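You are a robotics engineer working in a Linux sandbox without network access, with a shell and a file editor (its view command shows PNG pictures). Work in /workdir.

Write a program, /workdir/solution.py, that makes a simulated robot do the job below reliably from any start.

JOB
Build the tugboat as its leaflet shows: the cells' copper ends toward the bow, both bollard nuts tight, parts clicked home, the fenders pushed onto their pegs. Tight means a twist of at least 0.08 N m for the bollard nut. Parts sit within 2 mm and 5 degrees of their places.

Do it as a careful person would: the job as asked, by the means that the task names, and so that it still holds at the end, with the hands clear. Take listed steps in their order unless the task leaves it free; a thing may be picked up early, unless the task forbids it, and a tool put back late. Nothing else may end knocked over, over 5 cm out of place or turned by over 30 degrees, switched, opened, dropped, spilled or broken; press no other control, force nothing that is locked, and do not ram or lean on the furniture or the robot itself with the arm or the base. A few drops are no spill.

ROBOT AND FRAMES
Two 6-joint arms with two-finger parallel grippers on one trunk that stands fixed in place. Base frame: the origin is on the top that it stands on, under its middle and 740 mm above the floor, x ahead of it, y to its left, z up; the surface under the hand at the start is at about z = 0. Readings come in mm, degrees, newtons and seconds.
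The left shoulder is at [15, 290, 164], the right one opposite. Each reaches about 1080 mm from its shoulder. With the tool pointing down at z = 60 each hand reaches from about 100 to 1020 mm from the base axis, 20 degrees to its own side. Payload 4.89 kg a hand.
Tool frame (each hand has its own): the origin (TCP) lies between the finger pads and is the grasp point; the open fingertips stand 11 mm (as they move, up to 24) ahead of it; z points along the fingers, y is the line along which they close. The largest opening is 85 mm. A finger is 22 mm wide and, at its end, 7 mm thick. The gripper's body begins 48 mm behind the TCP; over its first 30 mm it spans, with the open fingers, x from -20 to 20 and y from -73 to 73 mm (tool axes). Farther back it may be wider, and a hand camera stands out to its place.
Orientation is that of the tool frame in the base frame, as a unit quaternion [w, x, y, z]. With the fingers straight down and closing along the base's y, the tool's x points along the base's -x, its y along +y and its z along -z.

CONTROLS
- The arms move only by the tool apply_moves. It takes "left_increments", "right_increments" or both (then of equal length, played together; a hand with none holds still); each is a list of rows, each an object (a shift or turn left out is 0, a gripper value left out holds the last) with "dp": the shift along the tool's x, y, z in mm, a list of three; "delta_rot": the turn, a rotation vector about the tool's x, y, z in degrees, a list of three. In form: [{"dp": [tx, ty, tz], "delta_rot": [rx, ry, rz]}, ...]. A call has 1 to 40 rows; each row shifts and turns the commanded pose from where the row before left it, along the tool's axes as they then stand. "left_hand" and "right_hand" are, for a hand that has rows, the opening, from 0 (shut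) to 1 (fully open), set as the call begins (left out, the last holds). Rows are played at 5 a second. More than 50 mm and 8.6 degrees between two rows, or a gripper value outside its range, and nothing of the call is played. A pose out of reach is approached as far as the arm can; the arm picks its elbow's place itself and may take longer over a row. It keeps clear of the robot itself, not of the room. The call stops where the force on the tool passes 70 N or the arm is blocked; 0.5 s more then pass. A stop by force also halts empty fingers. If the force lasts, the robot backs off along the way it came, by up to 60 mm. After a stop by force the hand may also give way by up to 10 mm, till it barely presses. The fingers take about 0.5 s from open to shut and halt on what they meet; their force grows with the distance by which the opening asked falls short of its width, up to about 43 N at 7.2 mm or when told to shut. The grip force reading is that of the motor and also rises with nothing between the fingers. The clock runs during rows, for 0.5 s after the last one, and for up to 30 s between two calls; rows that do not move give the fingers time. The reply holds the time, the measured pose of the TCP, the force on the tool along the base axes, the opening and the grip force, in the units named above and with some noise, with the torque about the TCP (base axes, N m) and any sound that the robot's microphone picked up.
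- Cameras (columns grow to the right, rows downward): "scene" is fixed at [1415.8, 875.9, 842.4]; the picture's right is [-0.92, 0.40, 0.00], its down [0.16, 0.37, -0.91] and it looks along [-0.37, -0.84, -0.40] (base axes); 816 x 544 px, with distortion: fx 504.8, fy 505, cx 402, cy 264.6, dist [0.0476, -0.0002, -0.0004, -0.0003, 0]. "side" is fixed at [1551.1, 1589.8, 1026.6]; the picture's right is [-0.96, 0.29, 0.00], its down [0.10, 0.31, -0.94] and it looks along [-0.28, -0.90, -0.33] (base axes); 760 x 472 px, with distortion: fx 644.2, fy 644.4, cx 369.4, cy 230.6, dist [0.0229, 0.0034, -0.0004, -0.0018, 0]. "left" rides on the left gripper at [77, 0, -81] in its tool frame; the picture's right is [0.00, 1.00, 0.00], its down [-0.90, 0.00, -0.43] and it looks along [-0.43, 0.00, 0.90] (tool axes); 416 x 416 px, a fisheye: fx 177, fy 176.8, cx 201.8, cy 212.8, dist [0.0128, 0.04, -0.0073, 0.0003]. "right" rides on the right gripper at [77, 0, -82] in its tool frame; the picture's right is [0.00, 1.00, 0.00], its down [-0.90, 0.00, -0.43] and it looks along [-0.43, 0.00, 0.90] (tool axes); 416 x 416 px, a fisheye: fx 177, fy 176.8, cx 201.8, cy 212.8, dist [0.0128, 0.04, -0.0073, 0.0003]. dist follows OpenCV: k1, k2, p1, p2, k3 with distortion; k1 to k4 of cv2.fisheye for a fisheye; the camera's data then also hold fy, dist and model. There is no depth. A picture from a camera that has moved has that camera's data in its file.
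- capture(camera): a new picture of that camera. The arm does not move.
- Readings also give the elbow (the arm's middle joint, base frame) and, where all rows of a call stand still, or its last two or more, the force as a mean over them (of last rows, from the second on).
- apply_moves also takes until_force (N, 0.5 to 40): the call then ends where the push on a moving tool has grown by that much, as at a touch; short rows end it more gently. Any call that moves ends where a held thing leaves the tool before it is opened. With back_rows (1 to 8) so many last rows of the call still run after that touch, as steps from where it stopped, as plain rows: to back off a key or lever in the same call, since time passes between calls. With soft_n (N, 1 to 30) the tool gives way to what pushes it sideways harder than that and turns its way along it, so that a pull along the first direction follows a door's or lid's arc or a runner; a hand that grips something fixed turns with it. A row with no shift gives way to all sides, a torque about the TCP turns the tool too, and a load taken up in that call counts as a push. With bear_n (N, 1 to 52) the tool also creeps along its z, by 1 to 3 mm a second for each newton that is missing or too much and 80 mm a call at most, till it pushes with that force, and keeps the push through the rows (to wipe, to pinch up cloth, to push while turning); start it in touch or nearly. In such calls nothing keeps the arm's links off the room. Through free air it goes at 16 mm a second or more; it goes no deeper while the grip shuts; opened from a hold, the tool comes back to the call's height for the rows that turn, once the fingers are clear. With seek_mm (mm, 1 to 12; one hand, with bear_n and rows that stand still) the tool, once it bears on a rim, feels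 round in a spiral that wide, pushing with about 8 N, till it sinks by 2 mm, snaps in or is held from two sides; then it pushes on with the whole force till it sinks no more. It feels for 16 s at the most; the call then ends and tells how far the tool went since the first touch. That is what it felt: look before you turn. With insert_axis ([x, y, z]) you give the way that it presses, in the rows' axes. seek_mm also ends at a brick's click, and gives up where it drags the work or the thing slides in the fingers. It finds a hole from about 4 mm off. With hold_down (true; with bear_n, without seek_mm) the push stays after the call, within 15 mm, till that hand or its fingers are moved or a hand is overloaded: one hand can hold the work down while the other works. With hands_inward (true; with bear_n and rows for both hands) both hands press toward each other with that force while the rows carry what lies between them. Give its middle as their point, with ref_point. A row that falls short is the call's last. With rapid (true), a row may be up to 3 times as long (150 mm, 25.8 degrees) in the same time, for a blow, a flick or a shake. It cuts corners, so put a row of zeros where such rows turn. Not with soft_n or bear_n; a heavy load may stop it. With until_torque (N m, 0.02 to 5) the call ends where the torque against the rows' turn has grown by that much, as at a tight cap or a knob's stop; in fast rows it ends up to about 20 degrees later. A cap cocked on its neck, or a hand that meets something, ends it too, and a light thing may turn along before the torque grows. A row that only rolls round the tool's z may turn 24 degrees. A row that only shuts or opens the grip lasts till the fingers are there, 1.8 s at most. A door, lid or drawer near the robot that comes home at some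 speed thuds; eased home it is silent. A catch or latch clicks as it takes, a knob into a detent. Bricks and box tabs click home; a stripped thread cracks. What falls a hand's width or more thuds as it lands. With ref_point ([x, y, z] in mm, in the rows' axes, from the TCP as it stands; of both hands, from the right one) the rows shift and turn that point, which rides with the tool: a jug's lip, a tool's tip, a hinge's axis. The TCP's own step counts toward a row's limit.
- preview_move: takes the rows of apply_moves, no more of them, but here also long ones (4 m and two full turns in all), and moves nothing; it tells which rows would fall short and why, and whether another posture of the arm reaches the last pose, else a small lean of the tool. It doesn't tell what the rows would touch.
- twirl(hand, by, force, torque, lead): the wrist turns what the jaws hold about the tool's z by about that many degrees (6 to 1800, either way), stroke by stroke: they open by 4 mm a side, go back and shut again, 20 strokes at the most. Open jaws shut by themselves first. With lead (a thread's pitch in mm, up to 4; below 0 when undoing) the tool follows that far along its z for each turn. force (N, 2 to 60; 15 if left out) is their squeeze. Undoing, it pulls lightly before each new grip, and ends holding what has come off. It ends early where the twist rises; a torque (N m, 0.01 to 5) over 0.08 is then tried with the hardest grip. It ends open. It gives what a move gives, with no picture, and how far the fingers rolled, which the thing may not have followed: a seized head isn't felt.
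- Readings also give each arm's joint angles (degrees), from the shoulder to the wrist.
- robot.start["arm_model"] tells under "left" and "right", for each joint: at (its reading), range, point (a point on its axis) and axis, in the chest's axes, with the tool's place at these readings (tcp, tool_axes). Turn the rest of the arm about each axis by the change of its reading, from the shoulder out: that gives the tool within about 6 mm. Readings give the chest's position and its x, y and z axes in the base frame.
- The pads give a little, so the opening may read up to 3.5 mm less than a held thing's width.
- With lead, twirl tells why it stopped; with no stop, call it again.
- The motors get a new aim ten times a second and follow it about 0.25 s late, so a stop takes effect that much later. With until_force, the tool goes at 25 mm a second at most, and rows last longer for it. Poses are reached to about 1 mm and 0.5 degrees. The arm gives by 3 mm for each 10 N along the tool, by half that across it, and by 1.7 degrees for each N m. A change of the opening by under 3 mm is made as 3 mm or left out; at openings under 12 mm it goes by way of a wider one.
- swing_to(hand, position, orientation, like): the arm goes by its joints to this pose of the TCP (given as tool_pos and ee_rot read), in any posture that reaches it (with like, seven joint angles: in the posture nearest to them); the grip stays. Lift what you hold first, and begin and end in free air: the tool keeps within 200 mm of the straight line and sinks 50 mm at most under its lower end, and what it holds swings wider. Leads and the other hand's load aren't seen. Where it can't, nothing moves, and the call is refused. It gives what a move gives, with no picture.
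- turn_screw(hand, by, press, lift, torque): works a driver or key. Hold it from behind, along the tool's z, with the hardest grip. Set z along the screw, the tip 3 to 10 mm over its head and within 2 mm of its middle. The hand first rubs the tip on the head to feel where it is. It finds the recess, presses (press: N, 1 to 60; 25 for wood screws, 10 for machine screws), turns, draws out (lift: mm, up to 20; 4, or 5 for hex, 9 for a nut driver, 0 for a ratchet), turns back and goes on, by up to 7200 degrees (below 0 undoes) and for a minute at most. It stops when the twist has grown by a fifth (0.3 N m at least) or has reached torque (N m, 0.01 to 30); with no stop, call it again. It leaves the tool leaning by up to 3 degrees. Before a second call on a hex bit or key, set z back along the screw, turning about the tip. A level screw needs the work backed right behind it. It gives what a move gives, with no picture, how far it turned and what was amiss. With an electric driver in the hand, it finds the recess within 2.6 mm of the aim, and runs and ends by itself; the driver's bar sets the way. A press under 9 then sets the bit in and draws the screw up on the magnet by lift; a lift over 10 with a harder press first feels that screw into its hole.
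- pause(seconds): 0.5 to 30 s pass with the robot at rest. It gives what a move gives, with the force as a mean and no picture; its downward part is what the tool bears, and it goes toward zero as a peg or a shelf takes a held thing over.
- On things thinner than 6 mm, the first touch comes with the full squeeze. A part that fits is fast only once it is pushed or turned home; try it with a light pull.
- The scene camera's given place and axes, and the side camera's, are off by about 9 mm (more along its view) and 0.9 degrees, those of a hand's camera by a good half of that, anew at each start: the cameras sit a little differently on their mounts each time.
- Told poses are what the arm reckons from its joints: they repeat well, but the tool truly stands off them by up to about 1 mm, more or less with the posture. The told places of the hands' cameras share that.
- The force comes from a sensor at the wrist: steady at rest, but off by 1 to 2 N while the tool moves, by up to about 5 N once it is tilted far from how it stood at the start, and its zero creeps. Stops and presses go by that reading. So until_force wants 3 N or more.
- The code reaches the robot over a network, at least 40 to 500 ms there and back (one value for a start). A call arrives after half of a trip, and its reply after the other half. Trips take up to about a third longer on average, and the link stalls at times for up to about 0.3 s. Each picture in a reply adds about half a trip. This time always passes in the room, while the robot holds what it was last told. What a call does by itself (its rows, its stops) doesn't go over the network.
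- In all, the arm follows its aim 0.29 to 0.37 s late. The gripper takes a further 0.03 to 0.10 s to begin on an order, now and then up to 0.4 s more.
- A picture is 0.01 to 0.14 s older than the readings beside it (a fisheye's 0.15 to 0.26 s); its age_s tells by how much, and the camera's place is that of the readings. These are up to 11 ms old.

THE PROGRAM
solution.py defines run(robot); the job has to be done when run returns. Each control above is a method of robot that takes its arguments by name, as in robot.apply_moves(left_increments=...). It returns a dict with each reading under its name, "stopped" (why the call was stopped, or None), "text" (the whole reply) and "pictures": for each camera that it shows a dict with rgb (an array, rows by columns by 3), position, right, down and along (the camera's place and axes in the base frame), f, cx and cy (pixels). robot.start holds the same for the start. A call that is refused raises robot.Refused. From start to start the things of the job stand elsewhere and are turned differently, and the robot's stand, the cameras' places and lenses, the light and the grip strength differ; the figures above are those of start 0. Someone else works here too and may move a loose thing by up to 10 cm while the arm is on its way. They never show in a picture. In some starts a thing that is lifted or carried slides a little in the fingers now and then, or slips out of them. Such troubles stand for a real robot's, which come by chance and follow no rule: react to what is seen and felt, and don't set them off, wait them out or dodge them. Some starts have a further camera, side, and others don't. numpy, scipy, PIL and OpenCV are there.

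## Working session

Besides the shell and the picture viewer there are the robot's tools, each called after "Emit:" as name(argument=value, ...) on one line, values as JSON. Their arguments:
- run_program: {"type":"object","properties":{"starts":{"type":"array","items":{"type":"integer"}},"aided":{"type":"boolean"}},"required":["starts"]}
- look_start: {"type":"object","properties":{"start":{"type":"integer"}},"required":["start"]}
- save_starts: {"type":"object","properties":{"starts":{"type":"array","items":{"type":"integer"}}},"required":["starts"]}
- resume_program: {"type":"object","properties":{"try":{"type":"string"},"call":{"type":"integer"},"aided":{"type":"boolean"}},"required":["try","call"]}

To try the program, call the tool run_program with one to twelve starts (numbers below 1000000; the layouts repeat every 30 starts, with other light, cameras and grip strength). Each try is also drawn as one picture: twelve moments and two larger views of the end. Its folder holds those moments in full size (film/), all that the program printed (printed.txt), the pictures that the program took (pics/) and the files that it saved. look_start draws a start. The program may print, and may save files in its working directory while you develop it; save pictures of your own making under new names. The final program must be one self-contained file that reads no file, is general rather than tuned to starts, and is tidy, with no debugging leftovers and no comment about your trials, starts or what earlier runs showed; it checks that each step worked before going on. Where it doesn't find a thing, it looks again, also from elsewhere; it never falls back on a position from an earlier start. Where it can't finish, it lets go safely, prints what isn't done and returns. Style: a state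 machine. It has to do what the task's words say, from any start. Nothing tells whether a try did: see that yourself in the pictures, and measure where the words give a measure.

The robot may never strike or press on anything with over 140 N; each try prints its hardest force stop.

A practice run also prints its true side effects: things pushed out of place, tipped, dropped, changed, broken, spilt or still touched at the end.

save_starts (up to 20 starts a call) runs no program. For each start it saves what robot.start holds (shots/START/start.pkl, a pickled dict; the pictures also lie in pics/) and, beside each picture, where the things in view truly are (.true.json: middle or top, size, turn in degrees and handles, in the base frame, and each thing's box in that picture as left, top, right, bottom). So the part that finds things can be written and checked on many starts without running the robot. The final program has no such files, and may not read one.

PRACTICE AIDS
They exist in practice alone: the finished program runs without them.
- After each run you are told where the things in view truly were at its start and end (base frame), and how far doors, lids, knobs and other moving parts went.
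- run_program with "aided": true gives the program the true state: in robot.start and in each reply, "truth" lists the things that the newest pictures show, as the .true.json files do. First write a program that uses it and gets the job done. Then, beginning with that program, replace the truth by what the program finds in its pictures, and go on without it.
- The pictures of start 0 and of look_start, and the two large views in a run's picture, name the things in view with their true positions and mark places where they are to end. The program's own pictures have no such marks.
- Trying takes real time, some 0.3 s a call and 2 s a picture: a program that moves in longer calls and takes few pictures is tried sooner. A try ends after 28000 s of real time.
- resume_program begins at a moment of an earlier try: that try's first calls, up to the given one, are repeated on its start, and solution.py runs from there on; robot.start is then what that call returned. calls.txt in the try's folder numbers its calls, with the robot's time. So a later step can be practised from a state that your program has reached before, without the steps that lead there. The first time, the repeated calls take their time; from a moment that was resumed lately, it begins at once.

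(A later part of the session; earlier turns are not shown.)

```bash
cd /workdir && sed -n 1,480p solution.py
```

```text
"""Build the kit tugboat as its leaflet shows.

The parts are found by fitting their shapes to pictures from the hand cameras. A state machine then
takes each part through look, pick, turn over where needed, seat and check, in the leaflet's order.
Lengths are in mm, angles in degrees, forces in N; poses are 4 x 4 matrices.
"""

import functools
import itertools
import re
from collections import Counter
from dataclasses import dataclass, field

import cv2
import numpy as np
from scipy.optimize import least_squares
from scipy.spatial import ConvexHull
from scipy.spatial.distance import cdist
from scipy.spatial.transform import Rotation

# ---------------------------------------------------------------------------------------------
# Poses and solids
# ---------------------------------------------------------------------------------------------

EX, EY, EZ = np.eye(3)
(MAT, BENCH, WHITE, BLACK, YELLOW, RED, GREEN, COPPER, TAN, STEEL, BLUE, CREAM, GREY, WOOD, ANY,
 NOTHING) = range(16)


def unit(v):
    return v / np.maximum(np.linalg.norm(v, axis=-1, keepdims=True), 1e-12)


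def shift(x=0.0, y=0.0, z=0.0):
    pose = np.eye(4)
    pose[:3, 3] = x, y, z
    return pose


def raised(pose, by):
    return shift(z=by) @ pose


def turn(axis, degrees):
    pose = np.eye(4)
    pose[:3, :3] = Rotation.from_rotvec(np.asarray(axis, float) * degrees, degrees=True).as_matrix()
    return pose


def inverse(pose):
    out = np.eye(4)
    out[:3, :3] = pose[:3, :3].T
    out[:3, 3] = -pose[:3, :3].T @ pose[:3, 3]
    return out


def carry(pose, points):
    return np.asarray(points, float) @ pose[:3, :3].T + pose[:3, 3]


def spin(pose):
    """The rotation vector of a pose, in degrees."""
    return Rotation.from_matrix(pose[:3, :3]).as_rotvec(degrees=True)


def angle(a, b):
    """The angle between two directions."""
    return float(np.degrees(np.arccos(np.clip(unit(a) @ unit(b), -1, 1))))


def nudge(pose, step, about):
    """Shift a pose by step[:3] and turn it by step[3:] about a point, all in the outer frame."""
    return shift(*(about + step[:3])) @ turn(step[3:], 1) @ shift(*-about) @ pose


def heading(v):
    return float(np.degrees(np.arctan2(v[1], v[0])))


def wrap(degrees, period=360.0):
    return (degrees + period / 2) % period - period / 2


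class Solid:
    """A convex piece of one paint. Its lines are the edges that a picture may show."""

    def __init__(self, paint, corners, lines=(), rod=None):
        self.paint, self.lines, self.rod = paint, lines, rod
        self.corners = np.array(corners, float)
        self.hull = ConvexHull(self.corners)
        _, first = np.unique(np.round(self.hull.equations, 3) + 0.0, axis=0, return_index=True)
        self.planes = self.hull.equations[first]

    def moved(self, pose):
        rod = self.rod and (*carry(pose, self.rod[:2]), self.rod[2])
        return Solid(self.paint, carry(pose, self.corners), [carry(pose, l) for l in self.lines], rod)

    def skin(self, spacing):
        """Rows of a point of the surface, its outward normal, the area it stands for, its paint."""
        rows = []
        for plane in self.planes:
            face = self.corners[np.abs(self.corners @ plane[:3] + plane[3]) < 0.05]
            reach = np.linalg.norm(face[1:] - face[0], axis=1)
            u = unit(face[1 + reach.argmin()] - face[0])
            axes = np.array([u, np.cross(plane[:3], u)])
            flat = (face - face[0]) @ axes.T
            sizes = np.ptp(flat, axis=0)
            counts = np.maximum(1, np.round(sizes / spacing))
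            ticks = [lo + (np.arange(n) + 0.5) * size / n for lo, size, n in zip(flat.min(0), sizes, counts)]
            grid = face[0] + np.array(list(itertools.product(*ticks))) @ axes
            grid = grid[(grid @ self.planes[:, :3].T + self.planes[:, 3]).max(1) < 0.05]
            rest = [*plane[:3], np.prod(sizes / counts), self.paint]
            rows.append(np.hstack([grid, np.tile(rest, (len(grid), 1))]))
        return np.concatenate(rows)


def prism(paint, outline, lo, hi, axis=2, smooth=False, rod=None):
    """An outline swept along an axis. A smooth one shows no edges along its sides."""
    ends = [np.insert(np.array(outline, float), axis, level, axis=1) for level in (lo, hi)]
    lines = [np.vstack([end, end[:1]]) for end in ends]
    if not smooth:
        lines += [np.array(pair) for pair in zip(*ends)]
    return Solid(paint, np.vstack(ends), lines, rod)


def circle(middle, radius, sides, phase=0.0):
    steps = np.radians(phase + np.arange(sides) * 360 / sides)
    return np.array(middle, float) + radius * np.column_stack([np.cos(steps), np.sin(steps)])


def box(paint, x, y, z):
    return prism(paint, [(x[0], y[0]), (x[1], y[0]), (x[1], y[1]), (x[0], y[1])], *z)


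def rod(paint, radius, span, middle=(0, 0), axis=2):
    ends = [np.insert(np.array(middle, float), axis, level) for level in span]
    outline = circle(middle, radius * 1.012, 16)
    return prism(paint, outline, *span, axis, smooth=True, rod=(*ends, radius))


def cone(paint, radii, span):
    foot, top = (np.insert(circle((0, 0), radius * 1.012, 16), 2, level, axis=1) for radius, level in zip(radii, span))
    return Solid(paint, np.vstack([foot, top]), [np.vstack([top, top[:1]])])


def both(half):
    return -half, half


def along(line, spacing):
    """Evenly spread points of a polyline and its direction at each."""
    steps = np.diff(line, axis=0)
    marks = np.r_[0, np.cumsum(np.linalg.norm(steps, axis=1))]
    count = max(1, round(marks[-1] / spacing + 0.013))
    at = (np.arange(count) + 0.507) * marks[-1] / count
    leg = np.searchsorted(marks, at) - 1
    share = (at - marks[leg]) / (marks[leg + 1] - marks[leg])
    return line[leg] + steps[leg] * share[:, None], unit(steps[leg])


class Shape:
    """A rigid thing made of solids."""

    def __init__(self, solids, spacing=2.5):
        self.solids, self.spacing = solids, spacing
        self.planes = np.concatenate([s.planes for s in solids])
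        self.starts = np.cumsum([0] + [len(s.planes) for s in solids[:-1]])
        self.paints = np.array([s.paint for s in solids])
        self.corners = np.concatenate([s.corners for s in solids])
        self.middle = (self.corners.min(0) + self.corners.max(0)) / 2
        self.radius = np.linalg.norm(self.corners - self.middle, axis=1).max()
        edges = [along(line, spacing) for s in solids for line in s.lines]
        self.edge_points = np.concatenate([e[0] for e in edges] or [np.zeros((0, 3))])
        self.edge_ways = np.concatenate([e[1] for e in edges] or [np.zeros((0, 3))])
        self.rods = [(*along(np.array(s.rod[:2]), spacing), s.rod[2]) for s in solids if s.rod]

    def distance(self, points):
        """A lower bound on each point's distance from the shape; negative inside."""
        heights = points @ self.planes[:, :3].T + self.planes[:, 3]
        return np.maximum.reduceat(heights, self.starts, axis=1).min(1)

    def faces(self, points):
        """The number of the plane that each point of the surface lies in."""
        heights = points @ self.planes[:, :3].T + self.planes[:, 3]
        owners = np.searchsorted(self.starts, np.arange(len(self.planes)), side="right") - 1
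        inmost = np.maximum.reduceat(heights, self.starts, axis=1).argmin(1)
        return np.where(owners == inmost[:, None], heights, -np.inf).argmax(1)

    def cast(self, eye, rays):
        """How far each ray from the eye goes before it meets the shape, and the paint there."""
        if len(rays) > 1 and len(rays) * len(self.planes) > 3e5:
            halves = [self.cast(eye, half) for half in np.array_split(rays, 2)]
            return tuple(np.concatenate(pair) for pair in zip(*halves))
        heights = (self.planes[:, :3] @ eye + self.planes[:, 3]).astype(np.float32)
        slopes = rays.astype(np.float32) @ self.planes[:, :3].T.astype(np.float32)
        slopes[slopes == 0] = 1e-9
        meets = -heights / slopes
        enter = np.maximum.reduceat(np.where(slopes < 0, meets, -np.inf), self.starts, axis=1)
        leave = np.minimum.reduceat(np.where(slopes > 0, meets, np.inf), self.starts, axis=1)
        enter[(enter > leave) | (leave < 0)] = np.inf
        first = enter.argmin(1)
        depth = enter[np.arange(len(rays)), first]
        return depth, np.where(np.isfinite(depth), self.paints[first], NOTHING)

    def edges(self, eye):
        """Points and directions of all edges, with the limbs of the rods as seen from the eye."""
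        points, ways = [self.edge_points], [self.edge_ways]
        for spine, way, radius in self.rods:
            out = eye - spine[0]
            out = out - way[0] * (out @ way[0])
            lean = radius / max(np.linalg.norm(out), 1e-6)
            if lean < 0.9:
                side = np.cross(way[0], unit(out)) * np.sqrt(1 - lean ** 2)
                points += [spine + radius * (unit(out) * lean + sign * side) for sign in (1, -1)]
                ways += [way, way]
        return np.concatenate(points), np.concatenate(ways)

    def skin(self):
        """The rows of Solid.skin for the outer surface."""
        rows = np.concatenate([s.skin(1.5 * self.spacing) for s in self.solids])
        return rows[self.distance(rows[:, :3] + 0.1 * rows[:, 3:6]) > 0]

    def cloud(self):
        """Points all over the outside, to check for room."""
        return np.concatenate([self.skin[:, :3], self.edge_points, self.corners])


# ---------------------------------------------------------------------------------------------
# The shapes of the hand and the kit. The boat's x points to the bow, its y to port.
# ---------------------------------------------------------------------------------------------

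WIDEST = 85.0
MAT_TOP = 9.0
MAT_HALF = np.array([155.0, 320.0])
DECK_LINE = np.array([
    (-120, 3), (-118.5, 10), (-115.5, 19.7), (-110.5, 29), (-103.5, 36.4), (-94.5, 41.5),
    (-83.5, 45.4), (-69.5, 47.4), (-50, 48), (30, 47.6), (50.5, 44.6), (65.5, 40.5), (80.5, 33.8),
    (95.5, 24.3), (107.5, 13.9), (114, 6.5), (116.5, 1.5)])
FLOOR, RIM, DECK_TOP = 6.0, 42.0, 46.0
STUDS = (94.0, -102.0)
PEGS, PEG_LEVEL, PEG_END = (15.0, -45.0), 27.0, 62.0


def tip_lead(opening):
    """How far the fingertips stand ahead of the TCP at an opening."""
    return np.sqrt(57.5 ** 2 - (opening / 2 - 5.7) ** 2) - 33


@functools.lru_cache(maxsize=None)
def gripper(opening, margin=0.0):
    """The hand in the tool's frame, at a whole number of mm of opening."""
    tip, pad, m = tip_lead(opening), opening / 2, margin
    finger = [(pad - m, tip + m), (pad + 7.5 + m, tip + m), (pad + 11.5 + m, tip - 10),
              (pad + 12 + m, tip - 38), (pad - m, tip - 38)]
    links = [(pad + 1 - m, tip - 38), (pad + 13 + m, tip - 36), (pad + 33 + m, tip - 45),
             (70, -94), (7, -94), (7, -76)]
    solids = [box(BLACK, both(21 + m), both(38 + m), (-104, -48 + m)),
              rod(BLACK, 39 + m, (-205, -96)),
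              box(BLACK, (-55, -28), both(19), (-122, -80))]
    for side in (1, -1):
        solids += [prism(BLACK, np.array(finger) * (side, 1), *both(11 + m), axis=0),
                   prism(BLACK, np.array(links) * (side, 1), *both(20 + m), axis=0)]
    if not margin:
        camera = [(36, -128), (36, -116), (62, -92), (86, -81), (102, -107), (76, -120)]
        solids.append(prism(BLACK, camera, -16, 16, axis=1))
    return Shape(solids, 4.0)


def deck_outline(stern=0.0, bow=0.0, side=0.0):
    """The boat's outline, drawn in by so much at its stern, bow and sides."""
    x, y = np.vstack([DECK_LINE, DECK_LINE[::-1] * (1, -1)]).T
    return np.column_stack([x * (1 - np.where(x < 0, stern, bow) / 120), y * (1 - side / 48)])


def wall(paint, loops, shown):
    """A closed wall through loops of (outline, level); the first so many loops show as edges."""
    loops = [np.insert(outline, 2, level, axis=1) for outline, level in loops]
    pieces = [[loop[[k - 1, k]] for loop in loops] for k in range(len(loops[0]))]
    return [Solid(paint, np.vstack(piece), piece[:shown]) for piece in pieces]


def hull_solids(decked):
    outer, inner, floor = deck_outline(), deck_outline(4, 6, 4), deck_outline(10.6, 10.6, 8.1)
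    solids = [rod(STEEL, 2.5, (RIM, 58), (x, 0)) for x in STUDS]
    solids += [rod(BLUE, 5, span, (x, PEG_LEVEL), axis=1)
               for x in PEGS for span in ((44, PEG_END), (-PEG_END, -44))]
    if decked:
        corners = [np.insert(outer, 2, RIM, axis=1), np.insert(floor, 2, 0, axis=1)]
        return solids + [Solid(BLUE, np.vstack(corners))]
    solids += wall(BLUE, [(outer, RIM), (inner, RIM), (floor, FLOOR + 0.1),
                          ((outer + 2 * floor) / 3, FLOOR)], 3)
    solids += [Solid(BLUE, prism(BLUE, floor, 0, FLOOR).corners)]
    solids += [rod(BLUE, 5, (FLOOR, RIM), (x, 0)) for x in STUDS]
    for x in (34, 66):
        rings = [circle((x, 0), radius, 12) for radius in (10.6, 13.1)]
        solids += wall(BLUE, [(ring, level) for level in (13, FLOOR) for ring in rings], 2)
    solids += [box(BLUE, x, y, (FLOOR, 16.5)) for x, y in (
        ((-83.3, -81), both(13)), ((-55.3, -53), both(13)),
        ((-83.3, -53), (10.7, 13)), ((-83.3, -53), (-13, -10.7)))]
    solids += [box(BLACK, x, both(26), (FLOOR, top))
               for x, top in (((-46.6, -43.9), 22.8), ((-43.9, 7.6), 12.2), ((7.6, 10.7), 22.8))]
    return solids + [box(ANY, (x - 2.4, x + 2.4), (y - 1.5, y + 1.5), (12.2, 18.8))
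                     for x in (-37, 1) for y in (-24, -6, 6, 24)]


def mat_shape():
    """The mat, seen from the middle of its top, with the rests that are fixed on it."""
    solids = [box(MAT, *map(both, MAT_HALF), (-MAT_TOP, 0)),
              box(GREY, (-122, -48), (-276, -176), (0, 4)),
              box(GREY, (5, 75), (-268, -232), (0, 4)),
              rod(GREY, 14, (0, 4), (65, 268)), rod(GREY, 8, (4, 13.5), (65, 268)),
              rod(ANY, 3.5, (4, 13.6), (65, 268)),
              box(GREY, (84, 96), both(51), (0, 3))]
    solids += [box(GREY, x, (-276, -176), (4, 10)) for x in ((-122, -115.5), (-102.5, -67.5), (-54.5, -48))]
    solids += [Solid(GREY, box(GREY, (-122, -48), y, (4, 10)).corners)
               for y in ((-276, -270.5), (-241.5, -210.5), (-181.5, -176))]
    solids += [box(GREY, (x - 1.3, x + 1.3), (-268, -232), (4, 6.5)) for x in (9, 26, 54, 71)]
    solids += [box(GREY, (60, 120), (y - 4, y + 4), (0, 10)) for y in (-55, 55)]
    return Shape(solids, 5.0)


def octagon(a, b, cut):
    quarter = np.array([(a, b - cut), (a - cut, b)])
    half = np.vstack([quarter, quarter[::-1] * (-1, 1)])
    return np.vstack([half, -half])


@dataclass(eq=False)
class Kind:
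    """A sort of part.

    Its z is up on the boat; a round one is the same all round that axis. `downs` are the directions
    of its frame that may point down where it lies. A grip is a point between the fingers, the axis
    along which they close and the width there. `twins` are the turns that leave it the same.
    """
    name: str
    shape: Shape
    downs: list
    grips: list = ()
    round: bool = False
    twins: tuple = ()

    @property
    def sure(self):
        """The least share of the best possible rating that shows such a part. Bare steel shows poorly."""
        return 0.18 if STEEL in self.shape.paints else 0.33


UPRIGHT, UPENDED = (0, 0, -1), (0, 0, 1)
SIDES = (0, 1, 0), (0, -1, 0), (1, 0, 0), (-1, 0, 0)
OVER, ABOUT = turn(EX, 180), turn(EZ, 180)

HULL = Kind("hull", Shape(hull_solids(False), 3.0), [UPRIGHT])
BENCHTOP = Kind("bench", Shape([
    Solid(BENCH, box(BENCH, (-700, 0), both(600), (-2, 0)).corners, [np.array([(0, -600, 0), (0, 600, 0)])]),
    Solid(WOOD, box(WOOD, (0, 200), both(600), (-2, -0.5)).corners)], 12.0), [UPRIGHT])
WORKMAT = Kind("mat", mat_shape(), [UPRIGHT])
LEAFLET = Kind("leaflet", Shape([prism(WHITE, [(0, 8), (-150.5, 265), (-153.5, 263), (-3, 6)], -210, 210, axis=1)],
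                                10.0), [UPRIGHT])
SLUG = Kind("slug", Shape([rod(STEEL, 10, both(11))]), [UPRIGHT, (1, 0, 0)],
            [(0 * EZ, EY, 20), (6 * EZ, EY, 20), (0 * EZ, EZ, 22)], True, (OVER,))
CELL = Kind("cell", Shape([rod(GREEN, 7, (-25, 11)), rod(COPPER, 7, (11, 24)), rod(ANY, 2.5, (24, 25))]),
            [(1, 0, 0)], [(0 * EZ, EY, 14), (0 * EZ, EZ, 50)], True)
MOTOR = Kind("motor", Shape([
    rod(RED, 3.1, (-18, -10), axis=0), rod(ANY, 1, (-10, -6), axis=0),
    prism(STEEL, octagon(10, 8, 2), -6, 13.6, axis=0),
    prism(CREAM, octagon(9.5, 7.5, 1), 13.6, 18, axis=0)], 2.0),
    [UPRIGHT, (0, 1, 0), (1, 0, 0)],
    [((4, 0, 4), EY, 20), ((4, 0, 0), EY, 20), ((0, 0, 0), EX, 36), ((4, 0, 0), EZ, 16)], twins=(OVER,))
DECK = Kind("deck", Shape([
    prism(TAN, deck_outline(), 0, 4, smooth=True), box(TAN, (-26, 50), both(24), (4, 14)),
    box(TAN, (-64, -52), both(8), (4, 8))] + [rod(ANY, 3, (-0.1, 4.1), (x, 0)) for x in STUDS], 3.5),
    [UPRIGHT], [((-2, 0, 12), EY, 48)])
NUT = Kind("nut", Shape([cone(BLACK, (9.05, 8), (7, 8.3)), rod(BLACK, 9.05, (-3.8, 7)), rod(BLACK, 6.6, (-8.4, -3.8)),
                         rod(ANY, 2.5, (-8.5, -4))], 2.0),
           [UPRIGHT, UPENDED, (1, 0, -0.05)], [(3 * EZ, EY, 19), (-EZ, EY, 19), (0 * EZ, EZ, 17)], True)
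WINCH = Kind("winch", Shape([
    box(GREEN, both(10), both(15), (-12.5, -4)), rod(TAN, 6.4, both(12), (0, 4), axis=1),
    box(GREEN, both(8.7), (12, 15), (-4, 12.5)), box(GREEN, both(8.7), (-15, -12), (-4, 12.5)),
    box(ANY, both(6.5), both(8.5), (-12.6, -12))], 2.0),
    [UPRIGHT, (1, 0, 0.07), UPENDED, (0, 1, 0)], [(0 * EZ, EY, 30), (-7 * EZ, EX, 20)], twins=(ABOUT,))
CABIN = Kind("cabin", Shape([
    box(WHITE, both(42), both(28), (-20, 10)), box(WHITE, (4, 34), both(17), (10, 15)),
    rod(WHITE, 7.5, (10, 20), (-25, 0)), box(ANY, both(38.3), both(24.3), (-20.1, -19))]
    + [rod(BLACK, 5, both(28.2), (x, -1.5), axis=1) for x in (-24, 0, 24)], 3.0),
    [UPRIGHT, (0.08, 0, 1), *SIDES], [(0 * EZ, EY, 56), ((0, 24, -5), EZ, 30), ((0, -24, -5), EZ, 30)])
STACK = Kind("smokestack", Shape([rod(YELLOW, 13, (-22, 16)), rod(YELLOW, 7.6, (16, 22)), rod(ANY, 8, (-22.1, -20))]),
             [UPRIGHT, (1, 0, 0)], [(0 * EZ, EY, 26), (8 * EZ, EY, 26), (0 * EZ, EZ, 44)], True)
WHEELHOUSE = Kind("wheelhouse", Shape([
    box(WHITE, both(19), both(21), (-17, 13)), box(WHITE, both(10), both(10), (13, 17)),
    box(BLACK, (-4, 14), both(21.2), (-1.5, 10.5)), box(ANY, both(15.3), both(17.3), (-17.1, -16))]
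    + [box(BLACK, (18, 19.2), (y - 4.8, y + 4.8), (-1.5, 10.5)) for y in (-12, 0, 12)]),
    [UPRIGHT, UPENDED, *SIDES], [(2 * EZ, EY, 42), (2 * EZ, EX, 38)])
RING = Kind("stack ring", Shape([rod(BLACK, 13.3, both(5.5)), rod(ANY, 8, both(5.6))], 2.0),
            [UPRIGHT, (1, 0, 0)], [(2 * EZ, EY, 27), (0 * EZ, EZ, 11)], True, (OVER,))
ROOF = Kind("roof", Shape([box(RED, both(23.8), both(23.8), (0, 9)), rod(RED, 6.1, (9, 17)),
                           rod(ANY, 3.3, (9, 17.1)), box(ANY, both(10.8), both(10.8), (-0.1, 1))]),
            [UPRIGHT, UPENDED, (0.45, 0, 1), (1, 0, 0)], [(7 * EZ, EY, 48), (3 * EZ, EY, 48)],
            twins=tuple(turn(EZ, 90 * k) for k in (1, 2, 3)))
MAST = Kind("mast", Shape([rod(WHITE, 3, (-33, -7)), rod(YELLOW, 7, both(7)), rod(WHITE, 2, (7, 22.8))], 2.0),
            [(1, 0, -0.15), (1, 0, 0)], [(0 * EZ, EY, 14), (-5 * EZ, EZ, 56)], True)
FENDER = Kind("fender", Shape([rod(BLACK, 13.9, both(3.5)), rod(ANY, 5.4, both(5.5))]
                             + [cone(BLACK, (13.9, 11), (3.5 * side, 5.4 * side)) for side in (1, -1)], 2.0),
              [(1, 0, 0), UPRIGHT], [(0 * EZ, EY, 28), (0 * EZ, EZ, 11)], True, (OVER,))
ALIKE = ((DECK,), (CABIN,), (ROOF,), (STACK,), (WHEELHOUSE,), (CELL, WINCH), (MAST,),
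         (FENDER, RING, NUT, MOTOR, SLUG))
RACK = [shift(x, y, 18) @ turn(EY, 90) for x in (-109, -61) for y in (-256, -196)]


@dataclass(eq=False)
class Seat:
    """A place on the boat: how deep the part goes in, how far the tool may lean, which way it goes."""
    name: str
    kind: Kind
    pose: np.ndarray
    entry: float
    lean: float = 10.0
    way: np.ndarray = field(default_factory=lambda: -EZ)


SEATS = [
    Seat("forward slug", SLUG, shift(66, 0, 17), 7),
    Seat("aft slug", SLUG, shift(34, 0, 17), 7),
    Seat("port cell", CELL, shift(-18.5, 15, 19) @ turn(EY, 90), 11),
    Seat("starboard cell", CELL, shift(-18.5, -15, 19) @ turn(EY, 90), 11),
    Seat("motor", MOTOR, shift(-74, 0, 19.7), 5),
    Seat("deck", DECK, shift(0, 0, RIM), 16),
    *(Seat(f"{end} nut", NUT, shift(x, 0, 54.5), 11, 3) for end, x in zip(("bow", "stern"), STUDS)),
    Seat("winch", WINCH, shift(-58, 0, 58.5), 4),
    Seat("cabin", CABIN, shift(12, 0, 66), 10),
    Seat("smokestack", STACK, shift(-13, 0, 98), 10),
    Seat("wheelhouse", WHEELHOUSE, shift(31, 0, 93), 5),
    Seat("stack ring", RING, shift(-13, 0, 119.5), 6),
    Seat("roof", ROOF, shift(31, 0, 106), 4),
    Seat("mast", MAST, shift(31, 0, 148.5), 8, 55),
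    *(Seat(f"{end} {side} fender", FENDER, shift(x, sign * 53.5, PEG_LEVEL) @ turn(EX, 90), 14, 30, -sign * EY)
      for side, sign in (("starboard", -1), ("port", 1)) for end, x in zip(("forward", "aft"), PEGS))]


def boat_with(seats):
    """The boat with these seats filled."""
    decked = any(seat.kind is DECK for seat in seats)
    shown = [seat for seat in seats if not (decked and seat.kind in (SLUG, CELL, MOTOR))]
    parts = [solid.moved(seat.pose) for seat in shown for solid in seat.kind.shape.solids]
    return Kind("boat", Shape(hull_solids(decked) + parts, 3.0), [UPRIGHT])

# ---------------------------------------------------------------------------------------------
# Pictures, and fitting shapes to them
# ---------------------------------------------------------------------------------------------

# How the paints look under neutral light. A colour is given by its redness, its yellowness and its
# brightness against the surroundings; a paint by streaks: share, both ends, spread of tint and light.
LOOKS = {
    MAT: [(0.85, (-0.14, 0.09, -0.05), (-0.16, 0.09, 0.05), 0.018, 0.12),
          (0.15, (-0.09, 0.16, -0.1), (-0.2, 0.08, -0.3), 0.03, 0.25)],
    BENCH: [(0.7, (-0.01, 0.04, -0.05), (-0.02, 0.02, 0.08), 0.017, 0.12),
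            (0.3, (-0.02, 0, -0.05), (0.08, 0.17, 0), 0.025, 0.18)],
    WHITE: [(0.5, (0, 0.05, 0.2), (0, 0, 0.9), 0.025, 0.2),
            (0.5, (0.06, 0.12, 0.3), (-0.05, 0.12, -0.3), 0.03, 0.2)],
    BLACK: [(0.6, (0.06, 0.07, -1.1), (0.02, 0.03, -0.5), 0.025, 0.35),
            (0.3, (-0.07, 0.08, -1.4), (-0.03, 0.07, -0.3), 0.08, 0.2),
            (0.15, (0.03, 0.05, -0.4), (0, 0.02, 0.5), 0.025, 0.3)],
    YELLOW: [(0.8, (0, 0.35, 0.3), (0.32, 1.11, -0.2), 0.045, 0.32),
             (0.2, (-0.02, 0.08, 0.6), (0, 0.35, 0.3), 0.04, 0.3)],
    RED: [(1, (0.33, 0.22, -0.1), (1.37, 0.66, -0.12), 0.04, 0.3)],
    GREEN: [(1, (-0.3, 0.15, -0.09), (-0.75, 0.22, -0.35), 0.055, 0.3)],
    COPPER: [(1, (0.08, 0.28, -0.1), (0.64, 0.92, -0.36), 0.057, 0.33)],
    TAN: [(0.3, (0, 0, 0.55), (0, 0.2, 0.25), 0.03, 0.2),
          (0.7, (-0.04, 0.17, 0.2), (0.35, 0.6, -0.05), 0.03, 0.25)],
    STEEL: [(0.4, (0, 0, 0.9), (0.05, 0.1, 0), 0.03, 0.25),
            (0.6, (-0.19, 0.09, -0.65), (0.03, 0.05, -0.2), 0.035, 0.25)],
    BLUE: [(1, (-0.03, -0.2, 0.3), (-0.5, -1.17, -0.54), 0.045, 0.35)],
    CREAM: [(1, (-0.01, 0.04, 0.7), (0.02, 0.22, -0.3), 0.04, 0.2)],
    GREY: [(1, (0.01, 0.02, 0.6), (0.02, 0.04, -0.2), 0.025, 0.25)],
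    WOOD: [(1, (0.2, 0.2, 0.1), (0.9, 0.7, -0.2), 0.15, 0.35)],
}
MAT_TINT = np.array([0.95, 1.11, 0.94])
COLOUR_AXES = (np.linspace(-1.5, 2.0, 141), np.linspace(-1.6, 1.3, 88), np.linspace(-1.8, 1.2, 16))
```

```bash
cd /workdir && sed -n 480,960p solution.py
```

```text
COLOUR_AXES = (np.linspace(-1.5, 2.0, 141), np.linspace(-1.6, 1.3, 88), np.linspace(-1.8, 1.2, 16))


def streak(colours, start, end, tint, light):
    """The density, at these colours, of a paint that lies between two colours."""
    spread = np.array([tint, tint, light])
    way, off = np.subtract(end, start) / spread, (colours - start) / spread
    off = off - np.clip(off @ way / (way @ way), 0, 1)[:, None] * way
    return (1 + (off ** 2).sum(1) / 6) ** -4.5 / spread.prod() / (1 + np.linalg.norm(way) / 2.7)


@functools.lru_cache(maxsize=None)
def densities():
    """For each paint, how common each colour is on it."""
    grid = np.stack(np.meshgrid(*COLOUR_AXES, indexing="ij"), -1).reshape(-1, 3)
    table = np.full((NOTHING + 1, len(grid)), 0.02, np.float32)
    for paint, streaks in LOOKS.items():
        table[paint] += sum(share * streak(grid, *rest) for share, *rest in streaks)
    table[ANY], table[NOTHING] = table[WHITE:ANY].max(0), table[:ANY].mean(0)
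    return table


def sample(image, uv):
    """Bilinear values of an image at any array of pixel places."""
    flat = np.asarray(uv, np.float32).reshape(-1, 2)
    count = len(flat)
    rows = np.resize(flat, (count // 1024 + 1, 1024, 2)) if count else np.zeros((1, 1, 2), np.float32)
    values = cv2.remap(image, rows, None, cv2.INTER_LINEAR, borderMode=cv2.BORDER_REPLICATE)
    return values.reshape(-1, *image.shape[2:])[:count].reshape(*np.shape(uv)[:-1], *image.shape[2:])


def sureness(strength):
    return strength ** 2 / (strength ** 2 + 0.07 ** 2)


@dataclass(eq=False)
class Camera:
    """What has been learnt about a hand camera: how it sits on its mount, and its colour cast."""
    mount: np.ndarray = field(default_factory=lambda: np.eye(4))
    cast: np.ndarray = field(default_factory=lambda: np.ones(3))


class View:
    """A picture from a hand camera, with the place it was taken from."""

    FIELD = 63.0
    WAYS = 8

    def __init__(self, picture, camera, tool, opening):
        self.rgb = np.asarray(picture["rgb"], np.uint8)
        self.focal = np.array([picture["f"], picture["fy"]])
        self.centre = np.array([picture["cx"], picture["cy"]])
        self.bend = np.array(picture["dist"], float)
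        self.told = shift(*picture["position"])
        axes = np.column_stack([picture[key] for key in ("right", "down", "along")])
        self.told[:3, :3] = Rotation.from_matrix(axes).as_matrix()
        self.camera, self.tool, self.opening = camera, tool, round(min(opening, WIDEST))
        self.smooth = cv2.GaussianBlur(self.rgb.astype(np.float32), (0, 0), 0.6)
        self.level = cv2.GaussianBlur(self.smooth.mean(2), (0, 0), 2.0) + 25
        self.carried = [(gripper(self.opening, 0.5), tool)]
        self.layers, self.drawn = {}, None

    @property
    def pose(self):
        return self.told @ self.camera.mount

    @property
    def eye(self):
        return self.pose[:3, 3]

    def _bent(self, theta):
        k, t2 = self.bend, theta * theta
        return theta * (1 + t2 * (k[0] + t2 * (k[1] + t2 * (k[2] + t2 * k[3]))))

    def pixels(self, points):
        pose = self.pose
        local = (points - pose[:3, 3]) @ pose[:3, :3]
        out = np.maximum(np.hypot(local[..., 0], local[..., 1]), 1e-9)
        scale = self._bent(np.minimum(np.arctan2(out, local[..., 2]), 1.6)) / out
        return local[..., :2] * scale[..., None] * self.focal + self.centre

    def flow(self, points):
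        """The pixels of points, and how these move with each axis of space."""
        uv = self.pixels(points + np.vstack([np.zeros(3), 0.2 * np.eye(3)])[:, None])
        return uv[0], ((uv[1:] - uv[0]) / 0.2).transpose(1, 2, 0)

    def shows(self, points):
        """Which points lie in the lens's field and are not behind the gripper."""
        pose = self.pose
        inside = unit(points - pose[:3, 3]) @ pose[:3, 2] > np.cos(np.radians(self.FIELD))
        inside[inside] = ~hidden(points[inside], pose[:3, 3], *self.carried[0])
        return inside

    def features(self):
        """Redness, yellowness and brightness against the surroundings, for each pixel."""
        whiteness = np.clip((self.smooth.min(2, keepdims=True) - 215) / 35, 0, 1)
        rgb = self.smooth / (self.camera.cast.astype(np.float32) ** (1 - whiteness))
        grey = rgb.mean(2) + 8
        small = cv2.resize(np.minimum(grey, 255).astype(np.uint8), None, fx=0.25, fy=0.25)
        around = cv2.resize(cv2.medianBlur(small, 21), grey.shape[::-1])
        brightness = np.log(grey / np.maximum(around, 8)) + 0.35 * whiteness[..., 0] ** 2
        red, green, blue = rgb.transpose(2, 0, 1)
        return (red - green) / grey, ((red + green) / 2 - blue) / grey, brightness

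    def colours(self):
        """Each pixel's column in the table of densities."""
        index = 0
        for values, axis in zip(self.features(), COLOUR_AXES):
            cell = np.clip(np.rint((values - axis[0]) / (axis[1] - axis[0])), 0, len(axis) - 1)
            index = index * len(axis) + cell.astype(np.int32)
        return index.ravel()

    def ridges(self):
        """For each of a few directions and each pixel, how surely an edge is crossed there."""
        du, dv = (cv2.Sobel(self.smooth, cv2.CV_32F, *d, scale=0.125) for d in ((1, 0), (0, 1)))
        uu, uv, vv = ((a * b).sum(2) for a, b in ((du, du), (du, dv), (dv, dv)))
        maps = []
        for c, s in circle((0, 0), 1, 2 * self.WAYS)[:self.WAYS].astype(np.float32):
            over = np.maximum(c * c * uu + 2 * c * s * uv + s * s * vv, 0)
            steep = np.sqrt(over) - 0.8 * np.sqrt(np.maximum(uu + vv - over, 0))
            maps.append((255 * sureness(np.maximum(steep, 0) / self.level)).astype(np.uint8).ravel())
        return np.array(maps)

    def rays(self):
        """The directions, in the camera's frame, of every other pixel of every other row."""
        v, u = np.mgrid[:self.level.shape[0]:2, :self.level.shape[1]:2] + 0.5
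        flat = (np.column_stack([u.ravel(), v.ravel()]) - self.centre) / self.focal
        thetas = np.linspace(0, 1.5, 100)
        theta = np.interp(np.linalg.norm(flat, axis=1), self._bent(thetas), thetas)[:, None]
        return np.hstack([unit(flat) * np.sin(theta), np.cos(theta)]).astype(np.float32)

    def backdrop(self, others):
        """For each pixel, how far off the known (shape, pose) pairs are, and their paint."""
        others = [*others, *self.carried]
        keys = [(shape, (inverse(pose) @ self.pose).tobytes()) for shape, pose in others]
        if self.drawn is None or self.drawn[0] != keys:
            depths, paints = np.full(len(self.rays), np.inf, np.float32), np.full(len(self.rays), NOTHING, np.uint8)
            for key, (shape, pose) in zip(keys, others):
                if key not in self.layers:
                    depth, paint = sight(np.zeros(3), self.rays, [(shape, inverse(self.pose) @ pose)])
                    met = np.flatnonzero(np.isfinite(depth)).astype(np.int32)
                    self.layers[key] = met, depth[met].astype(np.float32), paint[met].astype(np.uint8)
                met, depth, paint = self.layers[key]
                first = depth < depths[met]
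                depths[met[first]], paints[met[first]] = depth[first], paint[first]
            rows, columns = self.level.shape
            self.drawn = keys, *(a.reshape(rows // 2, columns // 2).repeat(2, 0).repeat(2, 1).ravel()
                                 for a in (depths, paints))
        return self.drawn[1:]

    def sees(self, points, others):
        """Which points are shown and not behind any of the known things."""
        depths = self.backdrop(others)[0][self.cells(self.pixels(points))]
        return self.shows(points) & (depths > np.linalg.norm(points - self.eye, axis=1) - 4)

    def odds(self, paints, cells, others):
        """How much the pixels speak for these paints rather than for what is known to be there."""
        table, colours = densities(), self.colours[cells]
        otherwise = 0.7 * table[self.backdrop(others)[1][cells], colours] + 0.3 * table[NOTHING, colours]
        return np.log(np.minimum(table[paints, colours] / otherwise, 12) + 0.1)

    def bare(self, others):
        """Which pixels should show nothing but plain mat or bench."""
        paints = self.backdrop(others)[1].reshape(self.level.shape)
        return ((cv2.morphologyEx(paints, cv2.MORPH_GRADIENT, np.ones((7, 7))) == 0) & (paints <= BENCH)).ravel()

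    def cells(self, uv):
        """Flat indices of the nearest pixels."""
        rows, columns = self.level.shape
        whole = (uv + 0.5).astype(np.int32)
        return np.clip(whole[..., 1], 0, rows - 1) * columns + np.clip(whole[..., 0], 0, columns - 1)

    def find_edges(self, uv, across, reach):
        """How far along its normal the picture's edge lies from each pixel, and how sure that is."""
        steps = np.arange(-reach - 1.5, reach + 1.6, 0.5)
        places = uv[:, None] + across[:, None] * steps[:, None]
        beside = np.column_stack([across[:, 1], -across[:, 0]])[:, None]
        left, middle, right = (sample(self.smooth, places + k * beside) for k in (-1, 0, 1))
        profile = (left + 2 * middle + right) / 4
        over = np.linalg.norm(profile[:, 4:] - profile[:, :-4], axis=-1) / 2
        steep = np.maximum(over - 0.3 * np.linalg.norm(right - left, axis=-1)[:, 2:-2], 0)
        peak = (steep[:, 1:-1] >= steep[:, :-2]) & (steep[:, 1:-1] > steep[:, 2:])
        strength = steep[:, 1:-1] / sample(self.level, uv)[:, None]
        merit = peak * np.sqrt(strength) * np.exp(-0.5 * (steps[3:-3] / (0.7 * reach)) ** 2)
        best, rows = merit.argmax(1), np.arange(len(uv))
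        before, at, after = (steep[rows, best + k] for k in range(3))
        fine = 0.5 * (before - after) / np.minimum(before - 2 * at + after, -1e-6)
        return steps[best + 3] + 0.5 * np.clip(fine, -1, 1), peak[rows, best] * sureness(strength[rows, best])


def sight(eye, rays, others):
    """How far each ray goes before it meets one of some (shape, pose) pairs, and the paint there."""
    depths, paints = np.full(len(rays), np.inf), np.full(len(rays), NOTHING)
    for shape, pose in others:
        middle = carry(pose, shape.middle) - eye
        near = np.flatnonzero(middle @ middle - np.maximum(rays @ middle, 0) ** 2 < shape.radius ** 2)
        if len(near):
            depth, paint = shape.cast(carry(inverse(pose), eye), rays[near] @ pose[:3, :3])
            first = depth < depths[near]
            depths[near[first]], paints[near[first]] = depth[first], paint[first]
    return depths, paints


def hidden(points, eye, shape, pose):
    return sight(eye, unit(points - eye), [(shape, pose)])[0] < np.linalg.norm(points - eye, axis=1) - 1.5


class Outline:
    """The edge points of a placed shape that a view shows."""

    def __init__(self, shape, pose, view, others=()):
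        eye = carry(inverse(pose), view.eye)
        points, ways = shape.edges(eye)
        beside = np.cross(ways, unit(points - eye))
        both_sides = points + 0.45 * unit(beside) * np.array([1, -1])[:, None, None]
        depth, paints = (a.reshape(2, -1) for a in shape.cast(eye, unit(both_sides.reshape(-1, 3) - eye)))
        seen = depth.max(0) > np.linalg.norm(points - eye, axis=1) - 0.7
        seen &= np.linalg.norm(beside, axis=1) > 0.25
        seen[seen] = view.sees(carry(pose, points[seen]), others)
        self.index = np.flatnonzero(seen)
        self.points = carry(pose, points[seen])
        self.uv, self.flow = view.flow(self.points)
        way = np.einsum("nij,nj->ni", self.flow, ways[seen] @ pose[:3, :3].T)
        self.length = np.linalg.norm(way, axis=1) * shape.spacing
        self.across = unit(way[:, ::-1] * (1, -1))
        self.contrast = paints[0, seen] != paints[1, seen]

    def equations(self, view, reach, about):
        """Rows, pixel errors and weights that tie a small motion about a point to the picture."""
        error, sure = view.find_edges(self.uv, self.across, reach)
        gradient = np.einsum("ni,nij->nj", self.across, self.flow)
        rows = np.hstack([gradient, np.radians(np.cross(self.points - about, gradient))])
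        return rows, error, sure * np.where(self.contrast, 1.0, 0.35) / (1 + (error / (0.3 * reach)) ** 2)


def displaced(uv, flow, levers, steps):
    """The pixels of points after each of many small motions."""
    motion = np.concatenate([flow, np.radians(np.cross(levers[:, None], flow))], axis=2)
    moves = steps.astype(np.float32) @ motion.reshape(-1, 6).T.astype(np.float32)
    return uv.astype(np.float32) + moves.reshape(len(steps), -1, 2)


def scores(shape, pose, views, steps=np.zeros((1, 6)), others=()):
    """How well the pictures bear out a shape after each small step, and the most they could."""
    about = carry(pose, shape.middle)
    total, most = np.zeros(len(steps)), 0.0
    for view in views:
        edge = Outline(shape, pose, view, others)
        cells = view.cells(displaced(edge.uv, edge.flow, edge.points - about, steps))
        way = np.rint(np.arctan2(edge.across[:, 1], edge.across[:, 0]) / np.pi * view.WAYS).astype(int)
        weight, bar = edge.length * np.where(edge.contrast, 1, 0.5), np.where(edge.contrast, 0.4, 0.25)
        total += (view.ridges[way % view.WAYS, cells] / np.float32(255) - bar) @ weight
        most += (1 - bar) @ weight

        eye = carry(inverse(pose), view.eye)
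        skin = shape.skin[((eye - shape.skin[:, :3]) * shape.skin[:, 3:6]).sum(1) > 0]
        thinning = 1 + len(skin) // 400
        skin = skin[::thinning]
        points = carry(pose, skin[:, :3])
        seen = view.sees(points, others) & ~hidden(points, view.eye, shape, pose) & (skin[:, 7] != ANY)
        skin, points = skin[seen], points[seen]
        uv, flow = view.flow(points)
        normals = skin[:, 3:6] @ pose[:3, :3].T
        pixels = np.abs((np.cross(flow[:, 0], flow[:, 1]) * normals).sum(1)) * skin[:, 6] * thinning
        cells = view.cells(displaced(uv, flow, points - about, steps))
        pixels *= min(0.1, 0.3 * edge.length.sum() / (pixels.sum() + 1))
        paints, behind = skin[:, 7].astype(int), view.backdrop(others)[1][view.cells(uv)]
        total += view.odds(paints, cells, others) @ pixels
        most += np.select([behind == paints, (behind == BENCH) & (paints == STEEL)], [0, 0.6], 2) @ pixels
    return total, most


def blotchiness(shape, pose, views, middle, reach, others):
    """How uneven the pictures' colours are within each face of a placed shape, and in the ground round it."""
    disc = np.array([uv for uv in itertools.product(np.linspace(-reach, reach, 64), repeat=2) if np.hypot(*uv) < reach])
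    total = 0.0
    for view in views:
        sideways = unit(np.cross(middle - view.eye, view.pose[:3, 1]))
        points = middle + disc @ np.array([sideways, np.cross(unit(middle - view.eye), sideways)])
        points = points[view.shows(points)]
        uv, eye, rays = view.pixels(points), carry(inverse(pose), view.eye), unit(points - view.eye) @ pose[:3, :3]
        behind, labels = (layer[view.cells(uv)] for layer in view.backdrop(others))
        depths, labels = shape.cast(eye, rays)[0], labels.astype(int)
        met = depths < behind + 4
        labels[met] = NOTHING + 1 + shape.faces(eye + rays[met] * depths[met, None])
        colours = np.log(sample(view.smooth, uv) + 15)
        colours += 6 * (colours - colours.mean(1, keepdims=True))
        means = np.column_stack([np.bincount(labels, channel) / np.bincount(labels).clip(1) for channel in colours.T])
        total += np.log(np.linalg.norm(colours - means[labels], axis=1).sum() + 1)
    return total


def fit(shape, pose, views, slack, others=(), reaches=(2.5, 2, 1.5), axes=np.eye(3)):
    """Draw a pose onto the pictures' edges. Slack is how far it may go along and about the axes."""
    frame = np.kron(np.eye(2), axes)
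    prior = frame @ np.diag(3 / np.square(slack)) @ frame.T
    gone = np.zeros(6)
    for reach in reaches:
        about = carry(pose, shape.middle)
        normal, pull = prior.copy(), -prior @ gone
        for view in views:
            rows, error, weight = Outline(shape, pose, view, others).equations(view, reach, about)
            normal += (rows.T * weight) @ rows
            pull += rows.T @ (weight * error)
        step = np.linalg.solve(normal, pull)
        pose, gone = nudge(pose, step, about), gone + step
    return pose


def climb(shape, pose, views, spread, others=(), rounds=5, cost=None, axes=np.eye(3)):
    """Search round a pose, ever more finely, for the one that the pictures bear out best."""
    dice = np.random.default_rng(0)
    for level in range(rounds):
        throws = dice.normal(size=(400, 6)) * (dice.random((400, 6)) < 0.7) * np.sign(spread)
        throws[0] = 0
        steps = (throws * spread * 0.65 ** level) @ np.kron(np.eye(2), axes.T)
        total, most = scores(shape, pose, views, steps, others)
        if cost:
            total = total - most * cost(pose, steps)
        best = np.argsort(-total)[:8]
        alike = best[(np.abs(throws[best] - throws[best[0]]) <= 1.5).all(1)]
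        pose = nudge(pose, steps[alike].mean(0), carry(pose, shape.middle))
    return pose


def calibrate(shape, pose, views):
    """Correct a camera's mount from its views of a standing thing, and return that thing's pose."""
    camera, about = views[0].camera, carry(pose, shape.middle)
    slack = np.array([20, 20, 0.3, 0.02, 0.02, 10, 6, 6, 6, 1, 1, 1])
    marks = shape.corners[::20]
    seen = [climb(shape, pose, [view], [8, 8, 5, 1, 1, 1.5], rounds=7) for view in views]
    pixels = np.array([view.pixels(carry(place, marks)) for view, place in zip(views, seen)])

    def misses(step):
        camera.mount = nudge(np.eye(4), step[6:], np.zeros(3))
        points = carry(nudge(pose, step[:6], about), marks)
        return np.append(np.array([view.pixels(points) for view in views]) - pixels, step / slack)

    gone = least_squares(misses, np.zeros(12), loss="soft_l1", x_scale=slack).x
    misses(gone)
    pose = nudge(pose, gone[:6], about)
    prior = np.diag(3 / slack ** 2)
    for reach in (4, 3, 2.5, 2, 2, 1.5, 1.5):
        about = carry(pose, shape.middle)
        normal, pull = prior.copy(), -prior @ gone
        for view in views:
            rows, error, weight = Outline(shape, pose, view).equations(view, reach, about)
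            from_eye = rows[:, 3:] + np.radians(np.cross(about - view.eye, rows[:, :3]))
            rows = np.hstack([rows, -rows[:, :3] @ view.pose[:3, :3], -from_eye @ view.pose[:3, :3]])
            normal += (rows.T * weight) @ rows
            pull += rows.T @ (weight * error)
        step = np.linalg.solve(normal, pull)
        pose, gone = nudge(pose, step[:6], about), gone + step
        camera.mount = camera.mount @ nudge(np.eye(4), step[6:], np.zeros(3))
    return pose

# ---------------------------------------------------------------------------------------------
# Finding things
# ---------------------------------------------------------------------------------------------

GRID, SPOTS = 3.0, 24
SURE = 0.3


@dataclass(eq=False)
class Thing:
    kind: Kind
    pose: np.ndarray

    @property
    def placed(self):
        return self.kind.shape, self.pose

    @property
    def middle(self):
        return carry(self.pose, self.kind.shape.middle)

    def overlaps(self, other):
        return any(a.kind.shape.distance(carry(inverse(a.pose), b.middle[None]))[0] < 2
                   for a, b in ((self, other), (other, self)))


def ground(points, others):
    """The level and the paint of whatever is uppermost at each point's place on the bench."""
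    eye = np.append(points[:, :2].mean(0), 2e4)
    rays = unit(points * (1, 1, 0) - eye)
    depths, paints = sight(eye, rays, others)
    return np.maximum(eye[2] + depths * rays[:, 2], 0), paints


def mismatch(kind, a, b):
    """The angle between two poses of a part, leaving out the turns that don't change it."""
    twins = [a] + [a @ twin for twin in kind.twins]
    if kind.round:
        return min(angle(twin[:3, 2], b[:3, 2]) for twin in twins)
    return min(np.linalg.norm(spin(inverse(twin) @ b)) for twin in twins)


def guises(kind, pose):
    """All the poses that are the same to a part. Those of a round one begin with its y level."""
    twins = [pose] + [pose @ twin for twin in kind.twins]
    if not kind.round:
        return twins
    return [twin @ turn(EZ, heading(-twin[2, :2]) + roll) for twin in twins for roll in range(0, 360, 15)]


def end_for_end(kind, pose):
    """A pose turned half round about the part's middle, in which it may look much the same."""
    middle = kind.shape.middle
    return pose @ shift(*middle) @ (OVER if kind.round else ABOUT) @ shift(*-middle)


def resting(kind, down, yaw):
    """The pose of a part that lies on a level surface with its middle over the origin."""
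    axis = np.cross(down, -EZ)
    tip = turn(unit(axis) if axis.any() else EX, angle(np.array(down, float), -EZ))
    pose = turn(EZ, yaw) @ tip @ shift(*-kind.shape.middle)
    return shift(z=-carry(pose, kind.shape.corners)[:, 2].min()) @ pose


@functools.lru_cache(maxsize=None)
def restings(kind):
    poses = []
    for down, yaw in itertools.product(kind.downs, range(0, 360, 30)):
        pose = resting(kind, down, yaw)
        if all(mismatch(kind, pose, other) > 12 for other in poses):
            poses.append(pose)
    return poses


def unrest(kind, others):
    """A cost for steps from a pose that leave a part afloat, sunk in or leaning for no reason."""
    def cost(pose, steps):
        points = carry(pose, kind.shape.cloud[::1 + len(kind.shape.cloud) // 250])
        levers = points - carry(pose, kind.shape.middle)
        levels, _ = ground(points - 2.5 * unit(levers * (1, 1, 0)), others)
        turns = np.radians(steps[:, 3:])
        rise = steps[:, 2:3] + turns @ np.cross(levers, EZ).T
        gap = (points[:, 2] - levels + rise).min(1) / 3
        downs = unit(np.cross(turns, EZ) - EZ) @ pose[:3, :3]
        if kind.round:
            downs = np.column_stack([np.hypot(downs[:, 0], downs[:, 1]), 0 * gap, downs[:, 2]])
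        known = unit(np.array(kind.downs, float))
        known = np.vstack([known, *(carry(twin, known) for twin in kind.twins)])
        lean = np.linalg.norm(downs[:, None] - known, axis=2).min(1) / (0.6 if np.ptp(levels) > 3 else 0.12)
        return 0.15 * gap ** 2 / (1 + gap ** 2) + 0.12 * lean ** 2 / (1 + lean ** 2)
    return cost


def nearest(views, point, count):
    """The views that show a point, the closest first."""
    showing = [view for view in views if view.shows(point[None])[0]]
    return sorted(showing, key=lambda view: np.linalg.norm(view.eye - point))[:count]


def by_leaflet(points, others, margin=0.0):
    """Which points are over or under the leaflet, whose print is easily taken for a part."""
    near = np.zeros(len(points), bool)
    for x, y, _ in (carry(inverse(pose), points).T for shape, pose in others if shape is LEAFLET.shape):
        near |= (x < margin) & (abs(y) < 210 + margin)
    return near


class Patch:
    """A stretch of the bench, and the pixels at which some views show it."""

    def __init__(self, views, middle, half, others, ceiling=22.0):
        ticks = [np.arange(m - h, m + h + 1, GRID) for m, h in zip(middle, half)]
        self.size = tuple(map(len, ticks))
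        self.points = np.array(list(itertools.product(*ticks, [0.0])))
        self.points[:, 2], paints = ground(self.points, others)
        self.open = (self.points[:, 2] < ceiling) & (paints != WOOD) & ~by_leaflet(self.points, others, 8)
        self.views, self.samples = views, []
        over = self.points + 9 * EZ
        for view in views:
            seen = np.flatnonzero(view.sees(over, others) & self.open)
            weight = (200 / np.linalg.norm(over[seen] - view.eye, axis=1)) ** 4
            self.samples.append((seen, weight, view.cells(view.pixels(over[seen]))))
```

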